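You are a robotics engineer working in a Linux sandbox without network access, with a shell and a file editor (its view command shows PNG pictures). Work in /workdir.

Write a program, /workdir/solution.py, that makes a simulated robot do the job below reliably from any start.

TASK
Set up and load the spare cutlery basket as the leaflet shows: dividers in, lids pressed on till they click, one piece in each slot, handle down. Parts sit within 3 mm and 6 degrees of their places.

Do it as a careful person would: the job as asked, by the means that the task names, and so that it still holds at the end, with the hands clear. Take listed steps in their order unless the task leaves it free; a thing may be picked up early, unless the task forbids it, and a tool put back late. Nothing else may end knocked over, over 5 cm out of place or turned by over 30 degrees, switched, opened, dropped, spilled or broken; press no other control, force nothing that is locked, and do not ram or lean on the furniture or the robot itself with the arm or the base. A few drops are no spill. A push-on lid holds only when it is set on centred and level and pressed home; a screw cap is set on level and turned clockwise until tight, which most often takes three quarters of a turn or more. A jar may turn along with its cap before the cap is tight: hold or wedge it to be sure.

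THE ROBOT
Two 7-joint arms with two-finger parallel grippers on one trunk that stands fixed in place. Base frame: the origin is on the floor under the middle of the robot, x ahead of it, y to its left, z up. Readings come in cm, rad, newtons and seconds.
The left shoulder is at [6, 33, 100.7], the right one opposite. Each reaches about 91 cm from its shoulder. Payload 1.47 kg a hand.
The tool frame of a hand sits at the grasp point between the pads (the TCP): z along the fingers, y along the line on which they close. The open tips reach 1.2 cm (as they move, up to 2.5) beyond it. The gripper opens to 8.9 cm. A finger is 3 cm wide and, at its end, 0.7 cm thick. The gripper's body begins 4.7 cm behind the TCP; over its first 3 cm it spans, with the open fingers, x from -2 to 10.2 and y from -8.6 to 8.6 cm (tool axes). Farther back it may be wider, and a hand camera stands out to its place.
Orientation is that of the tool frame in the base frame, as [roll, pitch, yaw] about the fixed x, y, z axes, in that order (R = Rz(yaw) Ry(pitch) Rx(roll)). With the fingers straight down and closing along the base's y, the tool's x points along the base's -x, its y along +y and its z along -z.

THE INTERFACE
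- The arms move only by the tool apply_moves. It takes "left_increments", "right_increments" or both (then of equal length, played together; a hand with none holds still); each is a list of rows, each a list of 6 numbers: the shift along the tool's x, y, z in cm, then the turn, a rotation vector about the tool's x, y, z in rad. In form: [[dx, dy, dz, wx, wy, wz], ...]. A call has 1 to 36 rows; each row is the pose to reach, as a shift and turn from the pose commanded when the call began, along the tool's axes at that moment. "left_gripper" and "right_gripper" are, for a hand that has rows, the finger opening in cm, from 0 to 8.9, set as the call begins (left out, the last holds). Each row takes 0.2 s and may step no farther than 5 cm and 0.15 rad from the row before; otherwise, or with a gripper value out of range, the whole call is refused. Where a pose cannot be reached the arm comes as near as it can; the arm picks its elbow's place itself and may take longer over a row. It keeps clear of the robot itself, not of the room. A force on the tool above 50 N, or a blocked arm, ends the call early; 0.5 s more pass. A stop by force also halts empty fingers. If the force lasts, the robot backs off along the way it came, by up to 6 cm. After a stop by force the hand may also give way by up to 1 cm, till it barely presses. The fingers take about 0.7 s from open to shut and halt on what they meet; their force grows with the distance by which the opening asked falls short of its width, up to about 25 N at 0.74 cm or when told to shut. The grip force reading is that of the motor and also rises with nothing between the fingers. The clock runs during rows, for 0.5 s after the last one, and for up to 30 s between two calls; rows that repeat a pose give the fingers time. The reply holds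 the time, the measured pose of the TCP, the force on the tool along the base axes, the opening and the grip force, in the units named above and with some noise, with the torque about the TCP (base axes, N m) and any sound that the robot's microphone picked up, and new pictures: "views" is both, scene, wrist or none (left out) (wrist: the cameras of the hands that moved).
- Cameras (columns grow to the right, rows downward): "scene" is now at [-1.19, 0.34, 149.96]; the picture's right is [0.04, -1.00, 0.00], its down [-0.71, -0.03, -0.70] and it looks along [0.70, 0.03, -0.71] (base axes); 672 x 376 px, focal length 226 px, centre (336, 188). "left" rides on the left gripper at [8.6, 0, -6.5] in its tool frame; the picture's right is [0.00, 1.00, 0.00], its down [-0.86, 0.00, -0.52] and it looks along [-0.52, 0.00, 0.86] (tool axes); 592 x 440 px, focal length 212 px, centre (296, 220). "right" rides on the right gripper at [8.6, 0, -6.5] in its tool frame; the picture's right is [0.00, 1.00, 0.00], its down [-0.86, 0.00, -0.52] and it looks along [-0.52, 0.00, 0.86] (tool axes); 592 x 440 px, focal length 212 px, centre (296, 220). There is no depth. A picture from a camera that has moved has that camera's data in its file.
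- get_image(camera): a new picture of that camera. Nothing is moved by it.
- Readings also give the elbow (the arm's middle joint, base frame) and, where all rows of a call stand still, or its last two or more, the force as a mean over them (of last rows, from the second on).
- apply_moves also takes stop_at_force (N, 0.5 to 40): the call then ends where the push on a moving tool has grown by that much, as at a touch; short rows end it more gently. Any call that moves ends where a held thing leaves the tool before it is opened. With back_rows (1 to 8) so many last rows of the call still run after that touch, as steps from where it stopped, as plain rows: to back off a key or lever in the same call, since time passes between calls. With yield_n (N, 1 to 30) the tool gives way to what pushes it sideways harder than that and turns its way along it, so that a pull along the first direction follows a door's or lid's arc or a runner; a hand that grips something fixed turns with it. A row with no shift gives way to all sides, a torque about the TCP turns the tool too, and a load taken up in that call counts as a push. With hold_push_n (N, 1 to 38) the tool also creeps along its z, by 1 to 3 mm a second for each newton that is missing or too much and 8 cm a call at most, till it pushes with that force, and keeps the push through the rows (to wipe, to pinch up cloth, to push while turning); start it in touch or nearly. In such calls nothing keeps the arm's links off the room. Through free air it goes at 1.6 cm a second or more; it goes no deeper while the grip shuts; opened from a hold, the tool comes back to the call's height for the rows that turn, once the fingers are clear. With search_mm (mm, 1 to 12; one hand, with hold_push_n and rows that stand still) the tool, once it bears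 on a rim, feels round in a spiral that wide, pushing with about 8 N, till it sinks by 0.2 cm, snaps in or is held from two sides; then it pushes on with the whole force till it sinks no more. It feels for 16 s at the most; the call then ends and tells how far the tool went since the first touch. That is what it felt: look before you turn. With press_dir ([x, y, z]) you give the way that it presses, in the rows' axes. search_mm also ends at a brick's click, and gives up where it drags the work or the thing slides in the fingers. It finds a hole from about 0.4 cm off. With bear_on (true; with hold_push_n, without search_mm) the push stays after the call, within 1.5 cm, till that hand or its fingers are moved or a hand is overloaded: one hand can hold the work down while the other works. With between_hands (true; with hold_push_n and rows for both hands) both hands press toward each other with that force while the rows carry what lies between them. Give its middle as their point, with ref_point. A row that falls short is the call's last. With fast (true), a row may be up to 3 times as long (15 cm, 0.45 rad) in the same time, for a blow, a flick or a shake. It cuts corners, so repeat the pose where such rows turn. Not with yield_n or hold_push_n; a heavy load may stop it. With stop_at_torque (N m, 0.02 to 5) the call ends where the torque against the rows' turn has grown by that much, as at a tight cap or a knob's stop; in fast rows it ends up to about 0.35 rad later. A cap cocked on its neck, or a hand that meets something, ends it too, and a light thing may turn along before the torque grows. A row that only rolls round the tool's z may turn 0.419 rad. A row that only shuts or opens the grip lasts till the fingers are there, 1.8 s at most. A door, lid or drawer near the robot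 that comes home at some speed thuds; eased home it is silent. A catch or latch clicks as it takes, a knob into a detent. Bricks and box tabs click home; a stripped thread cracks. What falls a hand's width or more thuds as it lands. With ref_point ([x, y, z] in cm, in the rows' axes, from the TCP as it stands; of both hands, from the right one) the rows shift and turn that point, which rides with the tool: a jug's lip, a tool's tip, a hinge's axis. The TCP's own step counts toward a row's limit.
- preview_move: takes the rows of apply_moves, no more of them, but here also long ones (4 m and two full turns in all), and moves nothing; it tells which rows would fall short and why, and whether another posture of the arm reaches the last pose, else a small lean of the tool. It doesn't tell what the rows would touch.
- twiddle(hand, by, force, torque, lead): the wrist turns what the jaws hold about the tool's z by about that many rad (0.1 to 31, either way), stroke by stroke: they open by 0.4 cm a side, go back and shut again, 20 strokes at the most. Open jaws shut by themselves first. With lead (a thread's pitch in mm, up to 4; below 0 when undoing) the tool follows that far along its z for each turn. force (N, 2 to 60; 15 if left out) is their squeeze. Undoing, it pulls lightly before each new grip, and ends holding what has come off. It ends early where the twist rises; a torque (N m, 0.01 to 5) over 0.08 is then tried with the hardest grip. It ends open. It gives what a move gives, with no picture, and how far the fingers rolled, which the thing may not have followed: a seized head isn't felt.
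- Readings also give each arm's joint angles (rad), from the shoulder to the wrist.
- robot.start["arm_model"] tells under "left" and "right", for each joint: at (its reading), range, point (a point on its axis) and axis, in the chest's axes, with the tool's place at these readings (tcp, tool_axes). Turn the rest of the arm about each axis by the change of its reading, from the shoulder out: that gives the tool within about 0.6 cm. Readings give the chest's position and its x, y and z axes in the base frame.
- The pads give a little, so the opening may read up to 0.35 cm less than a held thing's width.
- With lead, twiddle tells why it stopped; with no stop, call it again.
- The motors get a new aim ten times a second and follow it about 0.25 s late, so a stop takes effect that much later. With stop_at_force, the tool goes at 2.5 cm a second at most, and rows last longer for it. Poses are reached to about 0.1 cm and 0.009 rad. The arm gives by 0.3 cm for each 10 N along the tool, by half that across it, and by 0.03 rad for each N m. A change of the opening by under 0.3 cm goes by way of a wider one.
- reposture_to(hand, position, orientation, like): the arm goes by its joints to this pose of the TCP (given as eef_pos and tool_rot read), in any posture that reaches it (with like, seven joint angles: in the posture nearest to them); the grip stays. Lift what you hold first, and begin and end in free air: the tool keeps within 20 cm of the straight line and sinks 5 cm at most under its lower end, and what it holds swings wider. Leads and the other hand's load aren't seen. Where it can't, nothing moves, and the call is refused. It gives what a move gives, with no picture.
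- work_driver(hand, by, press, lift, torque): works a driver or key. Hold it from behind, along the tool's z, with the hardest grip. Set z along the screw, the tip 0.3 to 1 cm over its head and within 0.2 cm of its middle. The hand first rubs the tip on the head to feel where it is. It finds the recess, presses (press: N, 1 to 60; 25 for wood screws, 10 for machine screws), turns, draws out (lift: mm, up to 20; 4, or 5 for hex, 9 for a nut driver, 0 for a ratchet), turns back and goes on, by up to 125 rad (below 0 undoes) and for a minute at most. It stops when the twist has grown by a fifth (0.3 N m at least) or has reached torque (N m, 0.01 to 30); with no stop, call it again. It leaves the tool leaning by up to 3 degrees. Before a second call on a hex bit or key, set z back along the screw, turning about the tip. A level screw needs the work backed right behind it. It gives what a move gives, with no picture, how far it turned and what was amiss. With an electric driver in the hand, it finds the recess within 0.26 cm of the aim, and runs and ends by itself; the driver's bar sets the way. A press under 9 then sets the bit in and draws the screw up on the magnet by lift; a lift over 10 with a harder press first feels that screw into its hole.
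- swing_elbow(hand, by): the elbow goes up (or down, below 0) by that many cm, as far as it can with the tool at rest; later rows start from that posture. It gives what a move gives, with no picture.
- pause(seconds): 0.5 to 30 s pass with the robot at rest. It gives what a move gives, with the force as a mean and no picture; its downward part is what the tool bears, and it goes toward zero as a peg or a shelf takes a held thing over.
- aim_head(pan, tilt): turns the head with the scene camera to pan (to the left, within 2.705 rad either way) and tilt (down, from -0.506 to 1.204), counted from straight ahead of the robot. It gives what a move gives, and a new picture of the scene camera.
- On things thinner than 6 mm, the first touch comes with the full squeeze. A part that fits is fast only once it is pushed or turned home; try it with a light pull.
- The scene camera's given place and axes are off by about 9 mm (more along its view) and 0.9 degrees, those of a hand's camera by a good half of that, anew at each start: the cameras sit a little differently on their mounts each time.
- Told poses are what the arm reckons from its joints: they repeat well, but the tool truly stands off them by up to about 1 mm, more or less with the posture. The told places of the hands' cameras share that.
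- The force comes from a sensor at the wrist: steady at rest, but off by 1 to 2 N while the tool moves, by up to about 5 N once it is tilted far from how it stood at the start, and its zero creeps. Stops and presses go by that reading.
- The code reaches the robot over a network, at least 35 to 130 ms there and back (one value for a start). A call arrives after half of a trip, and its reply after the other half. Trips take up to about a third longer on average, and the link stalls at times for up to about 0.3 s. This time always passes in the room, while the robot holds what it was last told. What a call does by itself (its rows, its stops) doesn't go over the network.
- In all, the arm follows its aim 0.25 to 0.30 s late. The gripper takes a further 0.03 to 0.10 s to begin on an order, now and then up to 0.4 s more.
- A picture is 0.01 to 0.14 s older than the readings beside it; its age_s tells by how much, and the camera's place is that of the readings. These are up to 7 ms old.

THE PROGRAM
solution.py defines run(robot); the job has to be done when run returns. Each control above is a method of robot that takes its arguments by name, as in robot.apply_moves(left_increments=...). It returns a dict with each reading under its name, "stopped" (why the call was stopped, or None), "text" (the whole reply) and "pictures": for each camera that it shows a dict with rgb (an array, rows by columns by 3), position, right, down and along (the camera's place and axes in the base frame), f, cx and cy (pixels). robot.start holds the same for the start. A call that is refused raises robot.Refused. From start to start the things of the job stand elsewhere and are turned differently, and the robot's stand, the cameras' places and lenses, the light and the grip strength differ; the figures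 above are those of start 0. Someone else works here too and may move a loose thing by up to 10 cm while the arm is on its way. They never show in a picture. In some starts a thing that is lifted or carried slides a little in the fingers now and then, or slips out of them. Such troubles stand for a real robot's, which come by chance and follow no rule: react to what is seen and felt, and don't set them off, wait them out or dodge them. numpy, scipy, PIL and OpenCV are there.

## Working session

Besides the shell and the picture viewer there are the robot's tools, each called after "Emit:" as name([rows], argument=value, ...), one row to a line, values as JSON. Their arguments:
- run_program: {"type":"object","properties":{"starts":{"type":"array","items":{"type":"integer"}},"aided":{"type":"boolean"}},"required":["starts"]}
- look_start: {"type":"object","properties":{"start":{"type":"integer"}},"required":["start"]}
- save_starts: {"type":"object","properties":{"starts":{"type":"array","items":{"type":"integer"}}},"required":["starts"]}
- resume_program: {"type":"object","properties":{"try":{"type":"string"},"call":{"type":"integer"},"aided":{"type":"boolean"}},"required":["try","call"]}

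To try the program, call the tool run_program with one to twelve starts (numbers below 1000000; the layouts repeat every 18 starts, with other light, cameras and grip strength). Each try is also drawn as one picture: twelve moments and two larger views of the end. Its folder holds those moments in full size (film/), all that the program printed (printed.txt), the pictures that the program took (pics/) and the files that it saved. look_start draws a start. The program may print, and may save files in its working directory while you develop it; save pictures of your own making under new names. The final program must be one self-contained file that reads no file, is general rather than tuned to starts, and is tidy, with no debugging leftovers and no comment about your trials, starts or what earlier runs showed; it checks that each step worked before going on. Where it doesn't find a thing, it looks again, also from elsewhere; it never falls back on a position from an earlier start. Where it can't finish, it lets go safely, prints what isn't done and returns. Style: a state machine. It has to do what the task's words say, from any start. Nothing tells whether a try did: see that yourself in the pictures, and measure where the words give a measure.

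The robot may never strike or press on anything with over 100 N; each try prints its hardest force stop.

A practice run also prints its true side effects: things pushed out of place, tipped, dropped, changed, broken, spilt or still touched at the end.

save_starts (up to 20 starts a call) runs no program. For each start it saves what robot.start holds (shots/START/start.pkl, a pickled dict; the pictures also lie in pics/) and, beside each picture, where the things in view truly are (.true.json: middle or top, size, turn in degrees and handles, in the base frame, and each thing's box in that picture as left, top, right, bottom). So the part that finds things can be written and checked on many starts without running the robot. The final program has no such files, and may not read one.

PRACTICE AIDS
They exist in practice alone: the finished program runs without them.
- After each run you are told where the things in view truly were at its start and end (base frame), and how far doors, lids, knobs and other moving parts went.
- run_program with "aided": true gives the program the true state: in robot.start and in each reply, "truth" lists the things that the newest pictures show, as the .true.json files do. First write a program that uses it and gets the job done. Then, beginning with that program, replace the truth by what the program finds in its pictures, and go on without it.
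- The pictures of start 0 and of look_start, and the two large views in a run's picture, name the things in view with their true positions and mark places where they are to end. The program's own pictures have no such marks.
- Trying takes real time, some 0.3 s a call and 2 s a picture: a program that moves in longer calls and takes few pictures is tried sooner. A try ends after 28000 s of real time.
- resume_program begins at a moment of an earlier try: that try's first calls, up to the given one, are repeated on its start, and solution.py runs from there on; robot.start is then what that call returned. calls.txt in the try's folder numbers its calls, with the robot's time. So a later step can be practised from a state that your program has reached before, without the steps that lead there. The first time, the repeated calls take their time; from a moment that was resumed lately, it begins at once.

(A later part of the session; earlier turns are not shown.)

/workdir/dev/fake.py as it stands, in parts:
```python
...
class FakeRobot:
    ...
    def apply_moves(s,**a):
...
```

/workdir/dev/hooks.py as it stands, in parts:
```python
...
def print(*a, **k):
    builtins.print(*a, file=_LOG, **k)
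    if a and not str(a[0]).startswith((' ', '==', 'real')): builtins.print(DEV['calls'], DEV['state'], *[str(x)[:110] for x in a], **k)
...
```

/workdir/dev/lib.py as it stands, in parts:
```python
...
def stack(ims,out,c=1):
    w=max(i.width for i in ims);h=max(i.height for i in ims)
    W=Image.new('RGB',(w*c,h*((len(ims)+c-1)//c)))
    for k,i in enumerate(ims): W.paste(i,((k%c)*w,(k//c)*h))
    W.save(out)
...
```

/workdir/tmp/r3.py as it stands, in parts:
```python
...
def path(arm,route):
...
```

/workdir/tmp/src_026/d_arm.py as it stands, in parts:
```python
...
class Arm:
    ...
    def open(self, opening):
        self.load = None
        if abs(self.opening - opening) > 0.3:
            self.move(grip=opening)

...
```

```bash
cd /workdir && export OMP_NUM_THREADS=1 && ls runs/027_start153/pics | grep png | tr '\n' ' '; echo; grep -n get_image runs/027_start153/calls.txt | awk '{print $1}' | cut -d: -f1 | tr '\n' ' '; echo; cat runs/027_start153/printed.txt; cat runs/027_start153/pics/$(ls runs/027_start153/pics | grep json | sed -n 30p)
```

```text
000_left.png 000_right.png 000_scene.png 005_right.png 007_right.png 010_right.png 012_right.png 015_right.png 021_left.png 023_left.png 026_left.png 029_left.png 032_left.png 036_right.png 039_right.png 044_left.png 057_right.png 058_left.png 066_left.png 071_right.png 083_left.png 084_right.png 091_right.png 100_right.png 111_right.png 117_right.png 120_right.png 124_left.png 129_right.png 144_left.png 145_right.png 152_right.png 156_left.png 167_right.png 176_left.png 179_right.png 181_right.png 186_left.png 192_left.png 197_left.png 203_left.png 206_left.png 215_left.png 220_left.png 226_left.png 230_left.png 238_left.png 244_left.png 249_left.png 256_right.png 262_right.png 267_right.png 273_right.png 276_left.png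 289_left.png 290_right.png 300_right.png 303_right.png 309_right.png 313_left.png 325_left.png 326_right.png 337_right.png 339_right.png 345_right.png 349_left.png 359_left.png 360_right.png 370_right.png 376_right.png 382_left.png 384_left.png 387_right.png 389_right.png 394_right.png 404_right.png 405_left.png 420_right.png 426_left.png 428_left.png 431_right.png 433_right.png 438_left.png 448_left.png 449_right.png 463_right.png 469_left.png 471_left.png 474_right.png 476_right.png 480_left.png 490_right.png 496_left.png 498_left.png 501_right.png 503_right.png 508_left.png 517_left.png 518_right.png 528_right.png 530_right.png 537_right.png 540_left.png 550_left.png 551_right.png 553_left.png 554_right.png 564_right.png 567_right.png 573_right.png 576_left.png 587_left.png 588_right.png 599_right.png 601_right.png 607_right.png 610_left.png 621_left.png 622_right.png 624_left.png 625_right.png 636_right.png 638_right.png 644_right.png 649_right.png 662_right.png 663_left.png 665_right.png 666_left.png 676_left.png 678_left.png 684_left.png 688_right.png 700_right.png 701_left.png 711_left.png 713_left.png 719_left.png 722_right.png 734_right.png 735_left.png 745_left.png 747_left.png 753_left.png 757_right.png 772_left.png 783_left.png 784_right.png 794_right.png 796_right.png 802_right.png 805_right.png 817_right.png 818_left.png 828_left.png 830_left.png 836_left.png 841_right.png 852_right.png 853_left.png 864_left.png 866_left.png 872_left.png 
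4 6 8 10 12 16 18 20 22 24 27 29 33 43 44 50 54 64 65 71 78 88 93 95 99 103 116 117 123 127 137 144 147 149 153 159 164 169 172 180 185 190 194 202 207 212 218 224 229 234 237 249 250 260 262 268 272 283 284 294 296 302 306 315 316 326 331 337 339 342 344 348 358 359 373 379 381 384 386 390 400 401 414 420 422 425 427 431 440 446 448 451 453 457 466 467 477 479 485 488 498 499 501 502 512 514 520 523 534 535 545 547 553 556 567 568 570 571 581 583 589 594 606 607 609 610 620 622 628 632 643 644 654 656 662 665 676 677 687 689 695 699 713 724 725 735 737 743 746 757 758 768 770 776 781 792 793 803 805 811 
divider 3: the part slipped out of the fingers
lid 1: the part slipped out of the fingers
dinner fork 3: the part slipped out of the fingers
dinner fork 3: the part slipped out of the fingers
dinner fork 3: the part slipped out of the fingers
dinner fork 3: the part slipped out of the fingers
The basket is set up and loaded.
{"position": [64.64, 5.81, 99.17], "right": [-0.8231, -0.5678, 0.0016], "down": [-0.4279, 0.6185, -0.6592], "along": [0.3732, -0.5433, -0.7521], "f": 211.5, "cx": 296.0, "cy": 220.0, "age_s": 0.091}
```

```bash
cd /workdir && export OMP_NUM_THREADS=1 && cat dev/slips.py; for b in 023 024 025 026; do python3 dev/slips.py $b | cut -c1-200; done
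```

```text
import sys,re,glob
for d in sorted(glob.glob(f'/workdir/runs/{sys.argv[1]}*')):
    L=open(max(glob.glob(d+'/printed.txt')+glob.glob(d+'/log.txt'),key=lambda f:len(open(f).read()))).read().split('\n')
    w={'l':0,'r':0}; tc={}; state=''; n=0
    for l in L:
        if l.startswith('=='): state=l[3:].split(' (')[0]
        m=re.match(r'  (\d+) t(\d+) (\w) (\w+) (\d*) ?\[([^]]*)\].* w ([\d.]+)',l)
        if m:
            h=m.group(3); x=float(m.group(7)); p=[float(v) for v in m.group(6).split(',')]
            if m.group(5)=='1' and 0.2<x<w[h]-0.5: tc[h]=(int(m.group(2)),p,int(m.group(1))); n+=1
            w[h]=x; last=(h,int(m.group(2)),p,int(m.group(1)))
        if 'slipped out' in l and not l.startswith(' '):
            h,t,p,c=last; t0,p0,c0=tc[h]
            print(d[14:],state,'call',c,'calls since grip',c-c0,'s',t-t0,'moved',[round(a-b,1) for a,b in zip(p,p0)],'grip no',n)
023_start84 hand_over dinner fork 1 call 193 calls since grip 2 s 5 moved [-6.0, 0.0, 15.9] grip no 8
023_start84 insert_piece dinner fork 2 call 277 calls since grip 6 s 12 moved [0.7, 25.8, 26.3] grip no 12
023_start84 hand_over cake fork 1 call 522 calls since grip 3 s 5 moved [-0.0, -0.1, 15.9] grip no 26
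023_start88 hand_over dinner fork 1 call 195 calls since grip 3 s 7 moved [-11.8, -47.6, 10.3] grip no 8
023_start90 set_lid lid 3 call 159 calls since grip 2 s 4 moved [0.1, -0.1, 16.1] grip no 6
023_start90 lay_down coffee spoon 1 call 560 calls since grip 2 s 9 moved [-0.0, -0.0, 27.9] grip no 32
023_start90 hand_over coffee spoon 3 call 691 calls since grip 4 s 11 moved [-0.2, -18.6, 6.6] grip no 42
023_start91 pick coffee spoon 3 call 556 calls since grip 1 s 2 moved [0.0, 0.0, 6.0] grip no 31
023_start95 pick lid 1 call 109 calls since grip 1 s 2 moved [-0.0, -0.0, 6.0] grip no 4
023_start95 insert_piece dinner fork 2 call 294 calls since grip 5 s 10 moved [1.1, 25.8, 32.3] grip no 12
024_start101 pick divider 3 call 81 calls since grip 1 s 2 moved [0.0, 0.1, 5.9] grip no 3
024_start96 pick divider 3 call 80 calls since grip 1 s 2 moved [-0.0, -0.1, 6.0] grip no 3
024_start96 hand_over dinner fork 2 call 247 calls since grip 2 s 7 moved [-10.0, -0.1, 22.0] grip no 11
024_start96 insert_piece coffee spoon 3 call 755 calls since grip 6 s 12 moved [2.1, 3.3, 22.4] grip no 41
024_start99 set_lid lid 1 call 106 calls since grip 2 s 2 moved [0.1, -0.1, 6.0] grip no 4
024_start99 set_lid lid 1 call 133 calls since grip 2 s 4 moved [19.3, -30.7, 11.3] grip no 5
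025_start129 pick divider 3 call 81 calls since grip 1 s 2 moved [-0.1, 0.0, 6.0] grip no 3
025_start129 pick dinner fork 2 call 256 calls since grip 1 s 1 moved [0.0, -0.0, 6.0] grip no 11
025_start129 insert_piece dinner fork 3 call 333 calls since grip 5 s 11 moved [0.6, 25.8, 33.4] grip no 15
025_start129 pick dinner fork 3 call 356 calls since grip 1 s 2 moved [-0.1, -0.1, 6.0] grip no 16
025_start130 hand_over coffee spoon 3 call 642 calls since grip 2 s 4 moved [-6.1, -0.1, 16.0] grip no 40
025_start133 pick divider 3 call 80 calls since grip 1 s 1 moved [-0.0, 0.1, 6.1] grip no 3
025_start137 lay_down coffee spoon 1 call 559 calls since grip 2 s 8 moved [-8.6, 0.1, 21.2] grip no 27
025_start137 insert_piece coffee spoon 1 call 658 calls since grip 5 s 9 moved [-0.5, -0.2, 9.6] grip no 32
026_start144 insert_piece dinner fork 1 call 227 calls since grip 5 s 10 moved [0.9, -17.8, 27.3] grip no 10
026_start146 pick divider 1 call 37 calls since grip 1 s 2 moved [-0.0, 0.1, 5.9] grip no 1
026_start146 pick lid 2 call 166 calls since grip 1 s 2 moved [-0.1, -0.1, 6.1] grip no 6
```

```bash
cd /workdir && export OMP_NUM_THREADS=1 && cat > tmp/q2.py <<'E'
import sys; sys.path.insert(0,'dev')
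from lib import *
d=sys.argv[1]; ims=[]
for n in sys.argv[3:]:
    f=glob.glob(f'runs/{d}/pics/{n}_*.png')[0]
    im=Image.open(f).convert('RGB').resize((444,330)); ImageDraw.Draw(im).text((4,4),f.split('/')[-1],fill=(255,255,0)); ims.append(im)
stack(ims,'tmp/a.png',int(sys.argv[2]))
E
python3 tmp/q2.py 027_start153 4 326 359 360 370 394 404 405 420 438 448 449 463 480 490 517 518; sed -n 358,374p runs/027_start153/calls.txt | tr '\n' ';'; echo;  sed -n 400,415p runs/027_start153/calls.txt | tr '\n' ';'; echo; sed -n 440,458p runs/027_start153/calls.txt | tr '\n' ';'
```

```text
358 722.4 s get_image;359 722.5 s get_image;360 723.8 s apply_moves;361 726.2 s apply_moves;362 728.0 s apply_moves;363 729.0 s apply_moves;364 730.4 s apply_moves;365 735.3 s reposture_to;366 737.6 s apply_moves;367 740.6 s reposture_to;368 741.6 s apply_moves;369 742.6 s apply_moves;370 743.7 s apply_moves;371 745.8 s reposture_to;372 749.9 s reposture_to;373 750.0 s get_image;374 753.2 s apply_moves;
400 806.9 s get_image;401 807.0 s get_image;402 808.4 s apply_moves;403 810.8 s apply_moves;404 811.8 s apply_moves;405 812.8 s apply_moves;406 814.2 s apply_moves;407 815.5 s apply_moves;408 820.1 s reposture_to;409 823.0 s apply_moves;410 824.0 s apply_moves;411 825.8 s apply_moves;412 827.0 s apply_moves;413 831.2 s reposture_to;414 831.3 s get_image;415 834.9 s apply_moves;
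440 881.1 s get_image;441 885.6 s apply_moves;442 889.8 s reposture_to;443 891.7 s reposture_to;444 893.6 s reposture_to;445 895.4 s reposture_to;446 895.6 s get_image;447 898.7 s reposture_to;448 898.8 s get_image;449 901.7 s reposture_to;450 905.5 s reposture_to;451 905.6 s get_image;452 908.6 s reposture_to;453 908.7 s get_image;454 911.3 s apply_moves;455 913.5 s reposture_to;456 918.0 s reposture_to;457 918.0 s get_image;458 919.9 s apply_moves;
```

View /workdir/tmp/a.png

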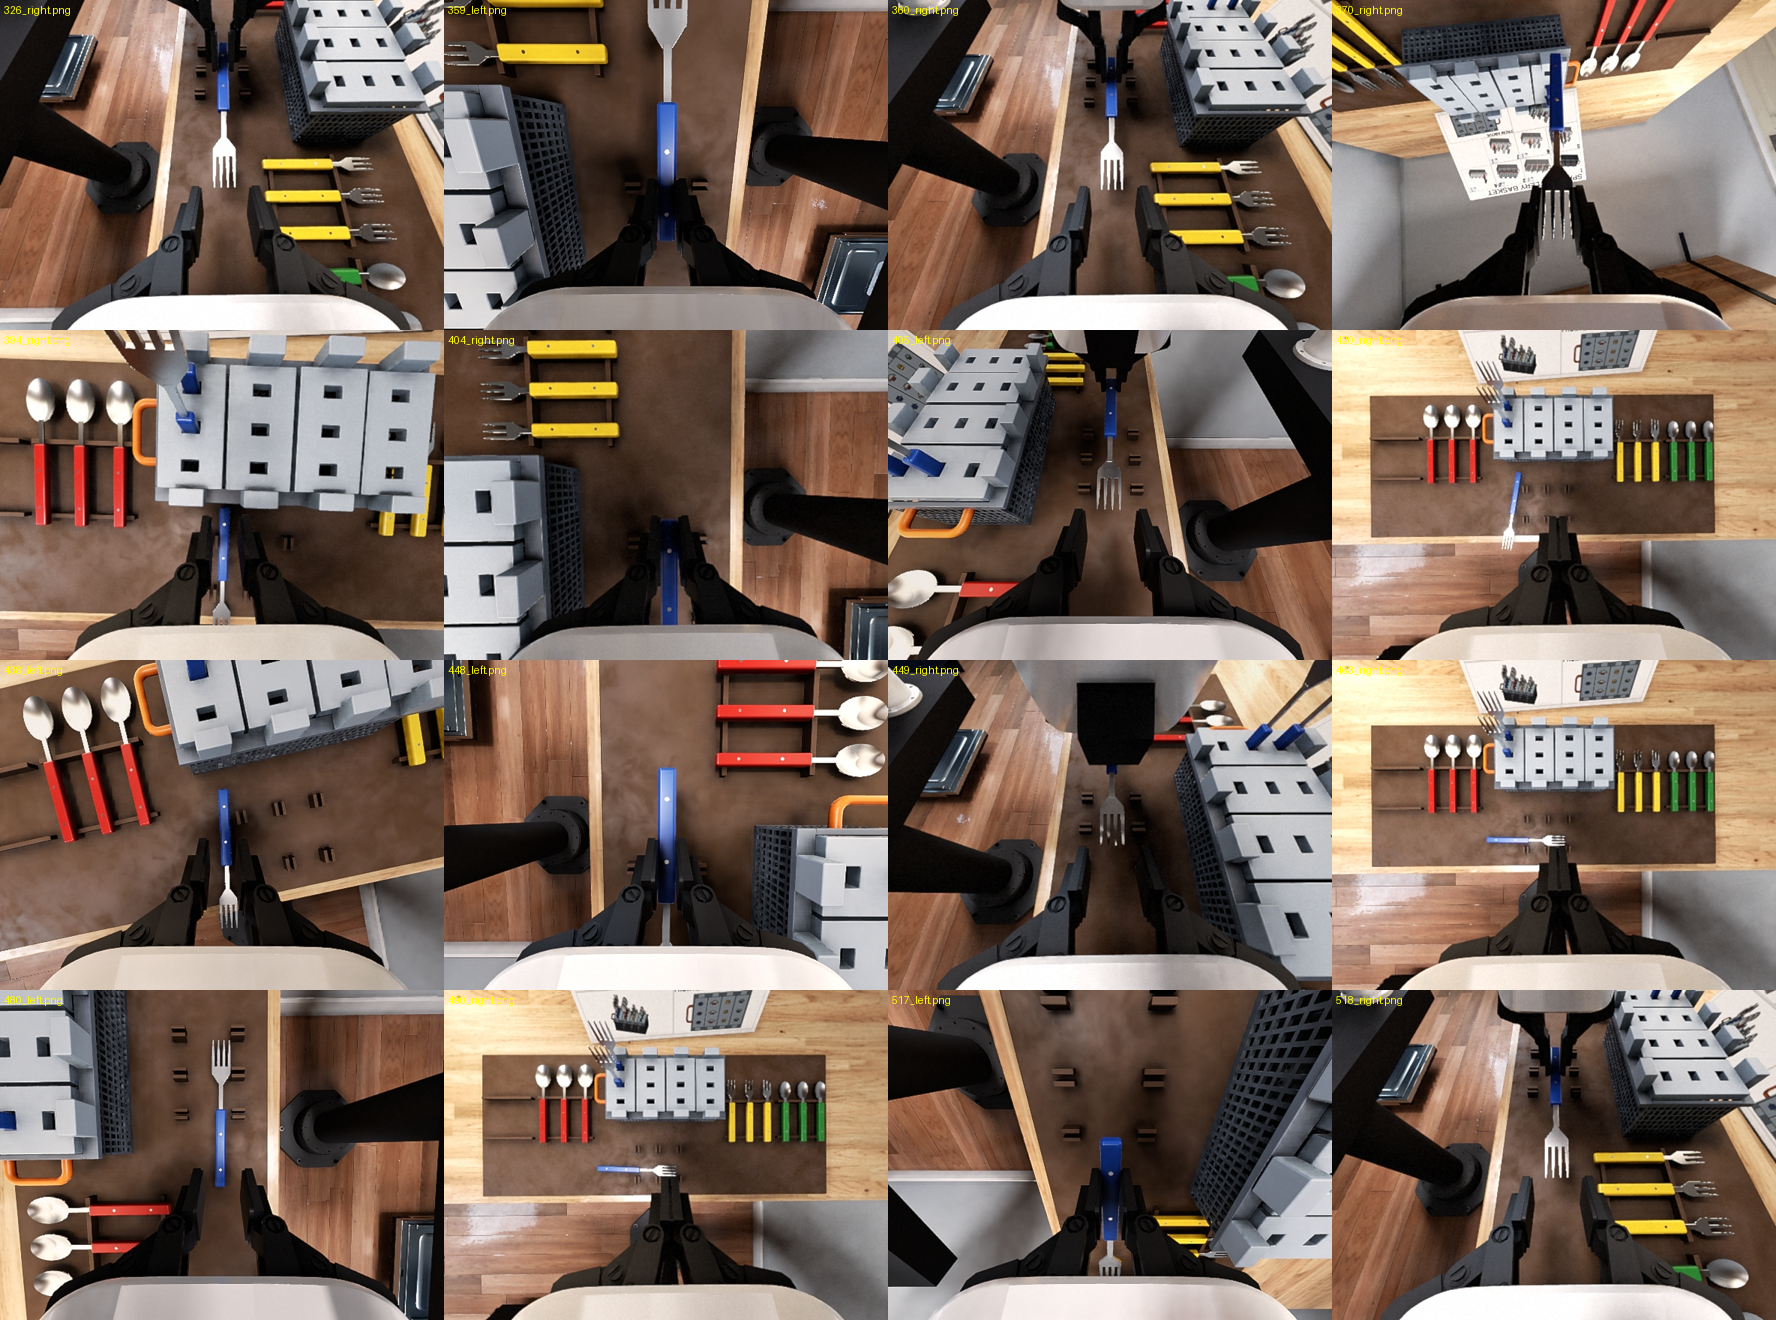

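```bash
cd /workdir && export OMP_NUM_THREADS=1 && ls runs/027_start161/pics | grep png | sed -n 40,85p | tr '\n' ' '
```

```text
206_right.png 212_right.png 217_right.png 223_right.png 226_left.png 242_right.png 250_right.png 251_left.png 265_right.png 271_left.png 273_left.png 275_left.png 278_left.png 282_right.png 285_right.png 293_left.png 295_left.png 297_left.png 299_left.png 303_right.png 308_left.png 326_right.png 334_right.png 335_left.png 346_left.png 348_left.png 354_left.png 358_right.png 366_left.png 368_left.png 370_left.png 372_left.png 377_right.png 380_right.png 392_right.png 393_left.png 404_left.png 406_left.png 412_left.png 416_left.png 431_right.png 440_right.png 441_left.png 451_left.png 453_left.png 459_left.png 
```

```bash
cd /workdir && export OMP_NUM_THREADS=1 && python3 tmp/q2.py 027_start161 4 226 242 250 251 265 278 282 285 293 303 308 326 358 366 377 380
```

```text
(no output)
```

View /workdir/tmp/a.png

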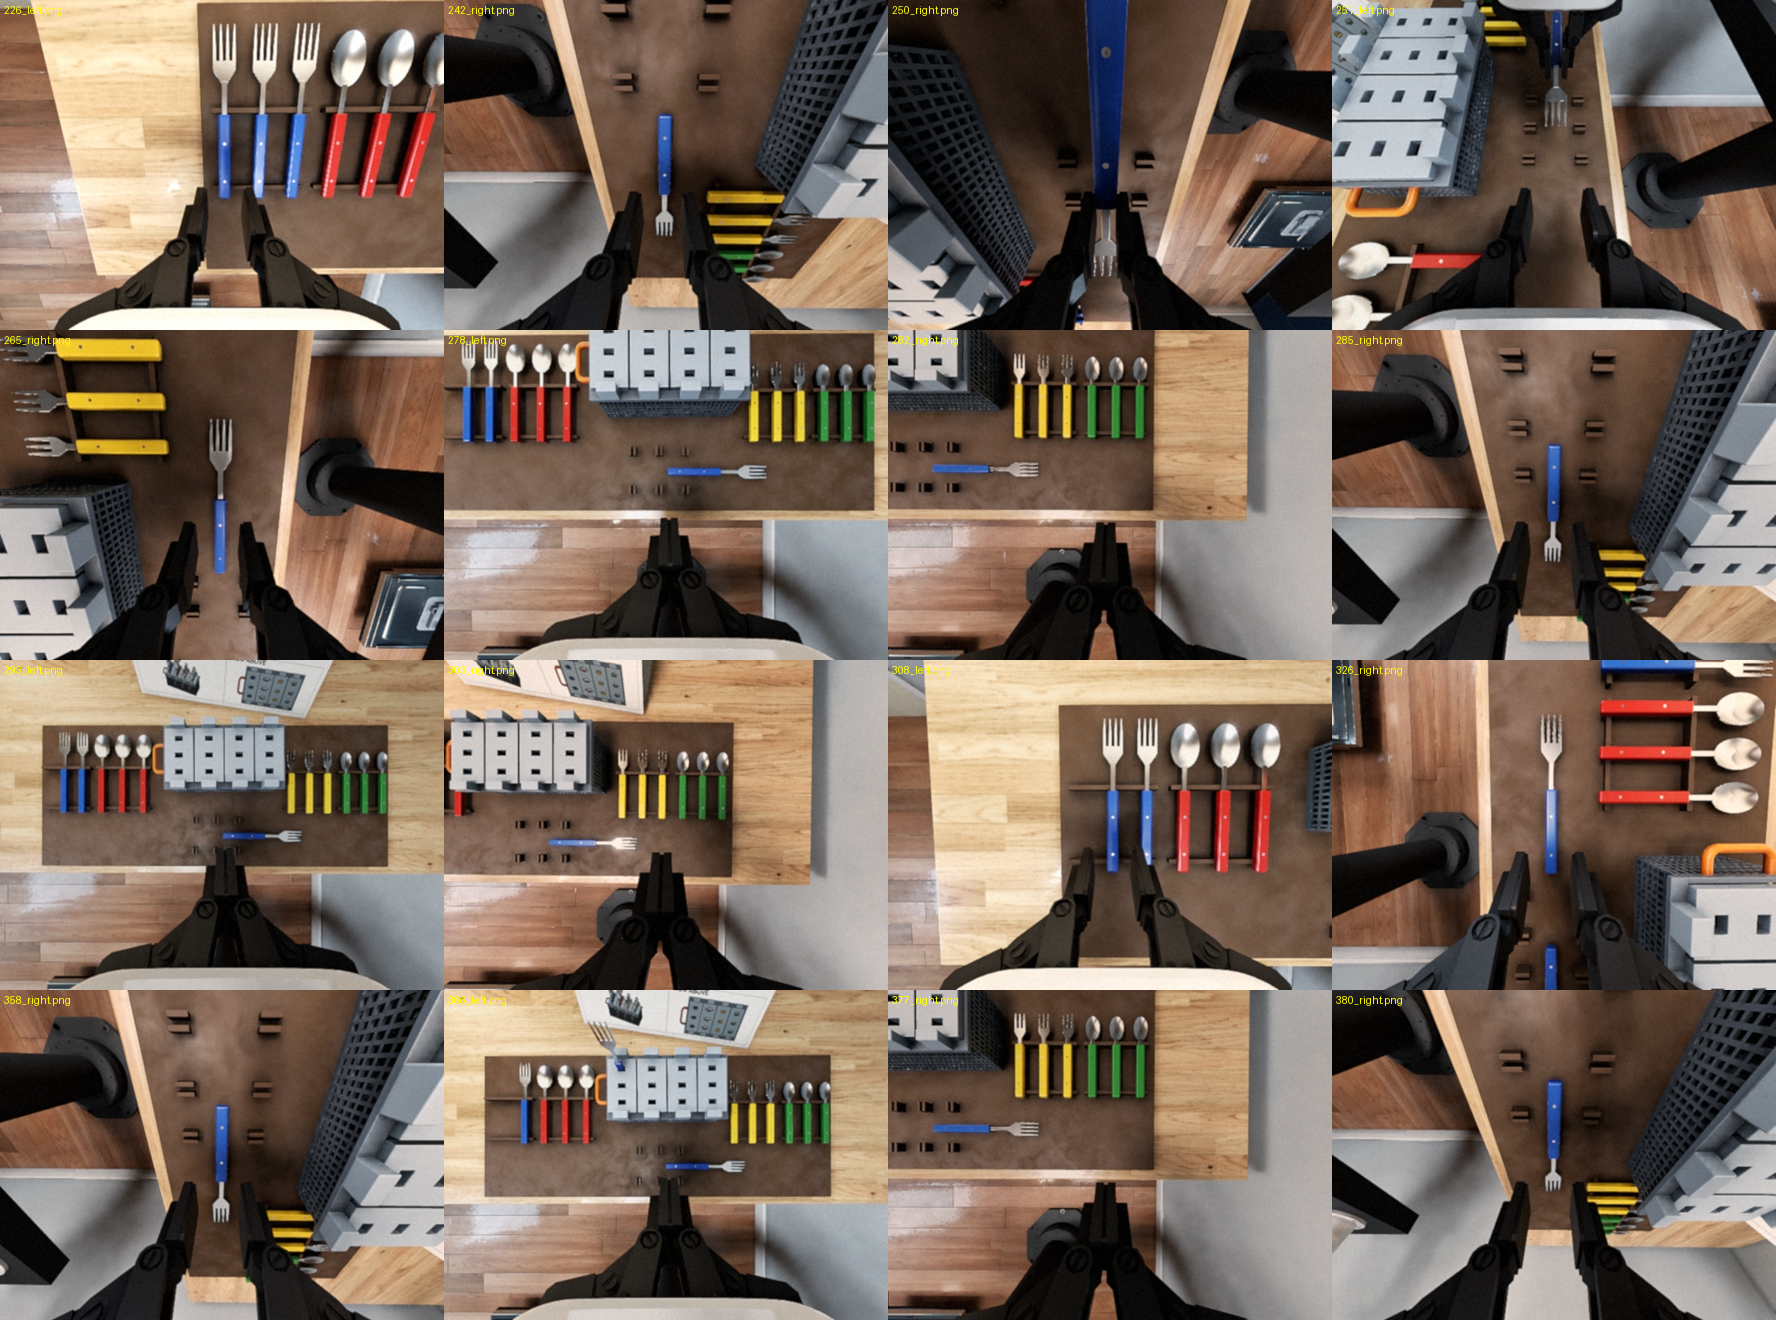

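```bash
cd /workdir && cat > solution.py <<'E'
import numpy as np
from scipy.spatial.transform import Rotation
GRIP=3.4
def run(robot):
    s=robot.start
    print(s['text'][:400])
    R=Rotation.from_euler('xyz',s['left_tool_rot']).as_matrix()
    d=R.T@(0,0,7.3)+(-5,0,0)
    rows=[[*(d*k/3),0,0,0] for k in (1,2,3,3)]
    kw={} if GRIP is None else dict(left_gripper=GRIP)
    r=robot.apply_moves(left_increments=[[float(v) for v in row] for row in rows],**kw)
    print(r['stopped'],r['text'][:300])
E
```

```text
(no output)
```

Emit:
resume_program(try="027_start159", call=127)

```text
start 159: the program ran to its end; ended at 262 s after 1 calls; force stops 0; side effects: none; picture: runs/029_start159/film.png
truly, at the start (base frame, cm): basket divider middle [63.0, -0.3, 78.4], turned -90.0 degrees; basket divider middle [63.0, -5.5, 78.4], turned -90.0 degrees; basket divider middle [63.0, -10.7, 78.4], turned -90.0 degrees; dinner fork middle [78.3, 36.0, 76.2], turned -90.0 degrees; dinner fork middle [78.3, 31.6, 76.2], turned -90.0 degrees; dinner fork middle [78.3, 27.2, 76.2], turned -90.0 degrees; soup spoon middle [78.0, 22.4, 76.1], turned -90.0 degrees; soup spoon middle [78.0, 17.3, 76.1], turned -90.0 degrees; soup spoon middle [78.0, 12.2, 76.1], turned -90.0 degrees; cake fork middle [76.1, -23.8, 76.2], turned -90.0 degrees; cake fork middle [76.1, -28.2, 76.2], turned -90.0 degrees; cake fork middle [76.1, -32.6, 76.2], turned -90.0 degrees; coffee spoon middle [75.9, -37.1, 76.2], turned -90.0 degrees; coffee spoon middle [75.9, -41.5, 76.2], turned -90.0 degrees; coffee spoon middle [75.9, -45.9, 76.2], turned -90.0 degrees; slotted lid middle [56.4, 31.9, 75.9], turned 176.0 degrees
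truly, at the end (base frame, cm): basket divider middle [79.1, -1.0, 78.8], turned -90.0 degrees; basket divider middle [79.2, -7.0, 78.8], turned -90.0 degrees; basket divider middle [79.3, -13.0, 78.8], turned -90.0 degrees; dinner fork middle [78.3, 36.0, 76.2], turned -90.0 degrees; dinner fork middle [78.3, 31.6, 76.2], turned -90.0 degrees; dinner fork middle [78.3, 27.2, 76.2], turned -90.0 degrees; soup spoon middle [78.0, 22.4, 76.1], turned -90.0 degrees; soup spoon middle [78.0, 17.3, 76.1], turned -90.0 degrees; soup spoon middle [78.0, 12.2, 76.1], turned -90.0 degrees; cake fork middle [76.1, -23.8, 76.2], turned -90.0 degrees; cake fork middle [76.1, -28.2, 76.2], turned -90.0 degrees; cake fork middle [76.1, -32.6, 76.2], turned -90.0 degrees; coffee spoon middle [75.9, -37.1, 76.2], turned -90.0 degrees; coffee spoon middle [75.9, -41.5, 76.2], turned -90.0 degrees; coffee spoon middle [75.9, -45.9, 76.2], turned -90.0 degrees; slotted lid middle [79.2, 1.9, 83.7], turned -90.0 degrees
time: 260.6
left_eef_pos: [78.67, 1.88, 86.32]
left_tool_rot: [-3.138, -0.747, 0.0]
left_wrist_force: [-7.0, 4.0, 15.7]
left_torque: [0.13, 0.2, -0.02]
left_gripper_width: 2.72
left_gripper_force: 1.9
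left_joint angles: [0.67, 0.915, -0.346, 1.323, -0.333, 0.29, 0.838]
left_elbow: [27.71, 18.1, 114.57]
right_eef_pos: [34.89, -44.26, 105.32]
right_tool_rot: [3.141, -0.259, 0.696]
right_wrist_force:
None time: 262.0
left_eef_pos: [74.98, 2.02, 88.74]
left_tool_rot: [-3.136, -0.738, 0.0]
left_wrist_force: [0.1, 0.2, -0.2]
left_torque: [0.01, 0.02, -0.03]
left_gripper_width: 3.4
left_gripper_force: 0.2
left_joint angles: [0.731, 0.757, -0.367, 1.518, -0.421, 0.274, 0.915]
left_elbow: [24.93, 18.59, 11
```

```bash
cd /workdir && sed -i 's/^GRIP=3.4/GRIP=None/' solution.py
```

```text
(no output)
```

Emit:
resume_program(try="027_start159", call=127)

```text
start 159: the program ran to its end; ended at 262 s after 1 calls; force stops 0; side effects: cb lid0 is still touched; picture: runs/030_start159/film.png
truly, at the start (base frame, cm): basket divider middle [63.0, -0.3, 78.4], turned -90.0 degrees; basket divider middle [63.0, -5.5, 78.4], turned -90.0 degrees; basket divider middle [63.0, -10.7, 78.4], turned -90.0 degrees; dinner fork middle [78.3, 36.0, 76.2], turned -90.0 degrees; dinner fork middle [78.3, 31.6, 76.2], turned -90.0 degrees; dinner fork middle [78.3, 27.2, 76.2], turned -90.0 degrees; soup spoon middle [78.0, 22.4, 76.1], turned -90.0 degrees; soup spoon middle [78.0, 17.3, 76.1], turned -90.0 degrees; soup spoon middle [78.0, 12.2, 76.1], turned -90.0 degrees; cake fork middle [76.1, -23.8, 76.2], turned -90.0 degrees; cake fork middle [76.1, -28.2, 76.2], turned -90.0 degrees; cake fork middle [76.1, -32.6, 76.2], turned -90.0 degrees; coffee spoon middle [75.9, -37.1, 76.2], turned -90.0 degrees; coffee spoon middle [75.9, -41.5, 76.2], turned -90.0 degrees; coffee spoon middle [75.9, -45.9, 76.2], turned -90.0 degrees; slotted lid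 middle [56.4, 31.9, 75.9], turned 176.0 degrees
truly, at the end (base frame, cm): basket divider middle [79.1, -1.0, 78.8], turned -90.0 degrees; basket divider middle [79.1, -7.0, 78.8], turned -90.0 degrees; basket divider middle [79.3, -13.0, 78.8], turned -90.0 degrees; dinner fork middle [78.3, 36.0, 76.2], turned -90.0 degrees; dinner fork middle [78.3, 31.6, 76.2], turned -90.0 degrees; dinner fork middle [78.3, 27.2, 76.2], turned -90.0 degrees; soup spoon middle [78.0, 22.4, 76.1], turned -90.0 degrees; soup spoon middle [78.0, 17.3, 76.1], turned -90.0 degrees; soup spoon middle [78.0, 12.2, 76.1], turned -90.0 degrees; cake fork middle [76.1, -23.8, 76.2], turned -90.0 degrees; cake fork middle [76.1, -28.2, 76.2], turned -90.0 degrees; cake fork middle [76.1, -32.6, 76.2], turned -90.0 degrees; coffee spoon middle [75.9, -37.1, 76.2], turned -90.0 degrees; coffee spoon middle [75.9, -41.5, 76.2], turned -90.0 degrees; coffee spoon middle [75.9, -45.9, 76.2], turned -90.0 degrees; slotted lid middle [79.2, 1.9, 83.7], turned -90.0 degrees
time: 260.6
left_eef_pos: [78.67, 1.88, 86.32]
left_tool_rot: [-3.138, -0.747, 0.0]
left_wrist_force: [-7.0, 4.0, 15.7]
left_torque: [0.13, 0.2, -0.02]
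left_gripper_width: 2.72
left_gripper_force: 1.9
left_joint angles: [0.67, 0.915, -0.346, 1.323, -0.333, 0.29, 0.838]
left_elbow: [27.71, 18.1, 114.57]
right_eef_pos: [34.89, -44.26, 105.32]
right_tool_rot: [3.141, -0.259, 0.696]
right_wrist_force:
stopped in row 3 (left hand): the held thing left the tool; the commanded pose is now the measured one time: 261.7
left_eef_pos: [77.56, 1.93, 86.66]
left_tool_rot: [-3.14, -0.744, 0.004]
left_wrist_force: [0.3, 0.3, 1.6]
left_torque: [-0.02, 0.15, -0.05]
left_gripper_width: 2.6
left_gripper_force: 0.2
left_joint angles: [0.674, 0.869, -0.335, 1.384, -0.393, 0.279, 0.888]
left_elbow: [27.13, 18.39, 1
```

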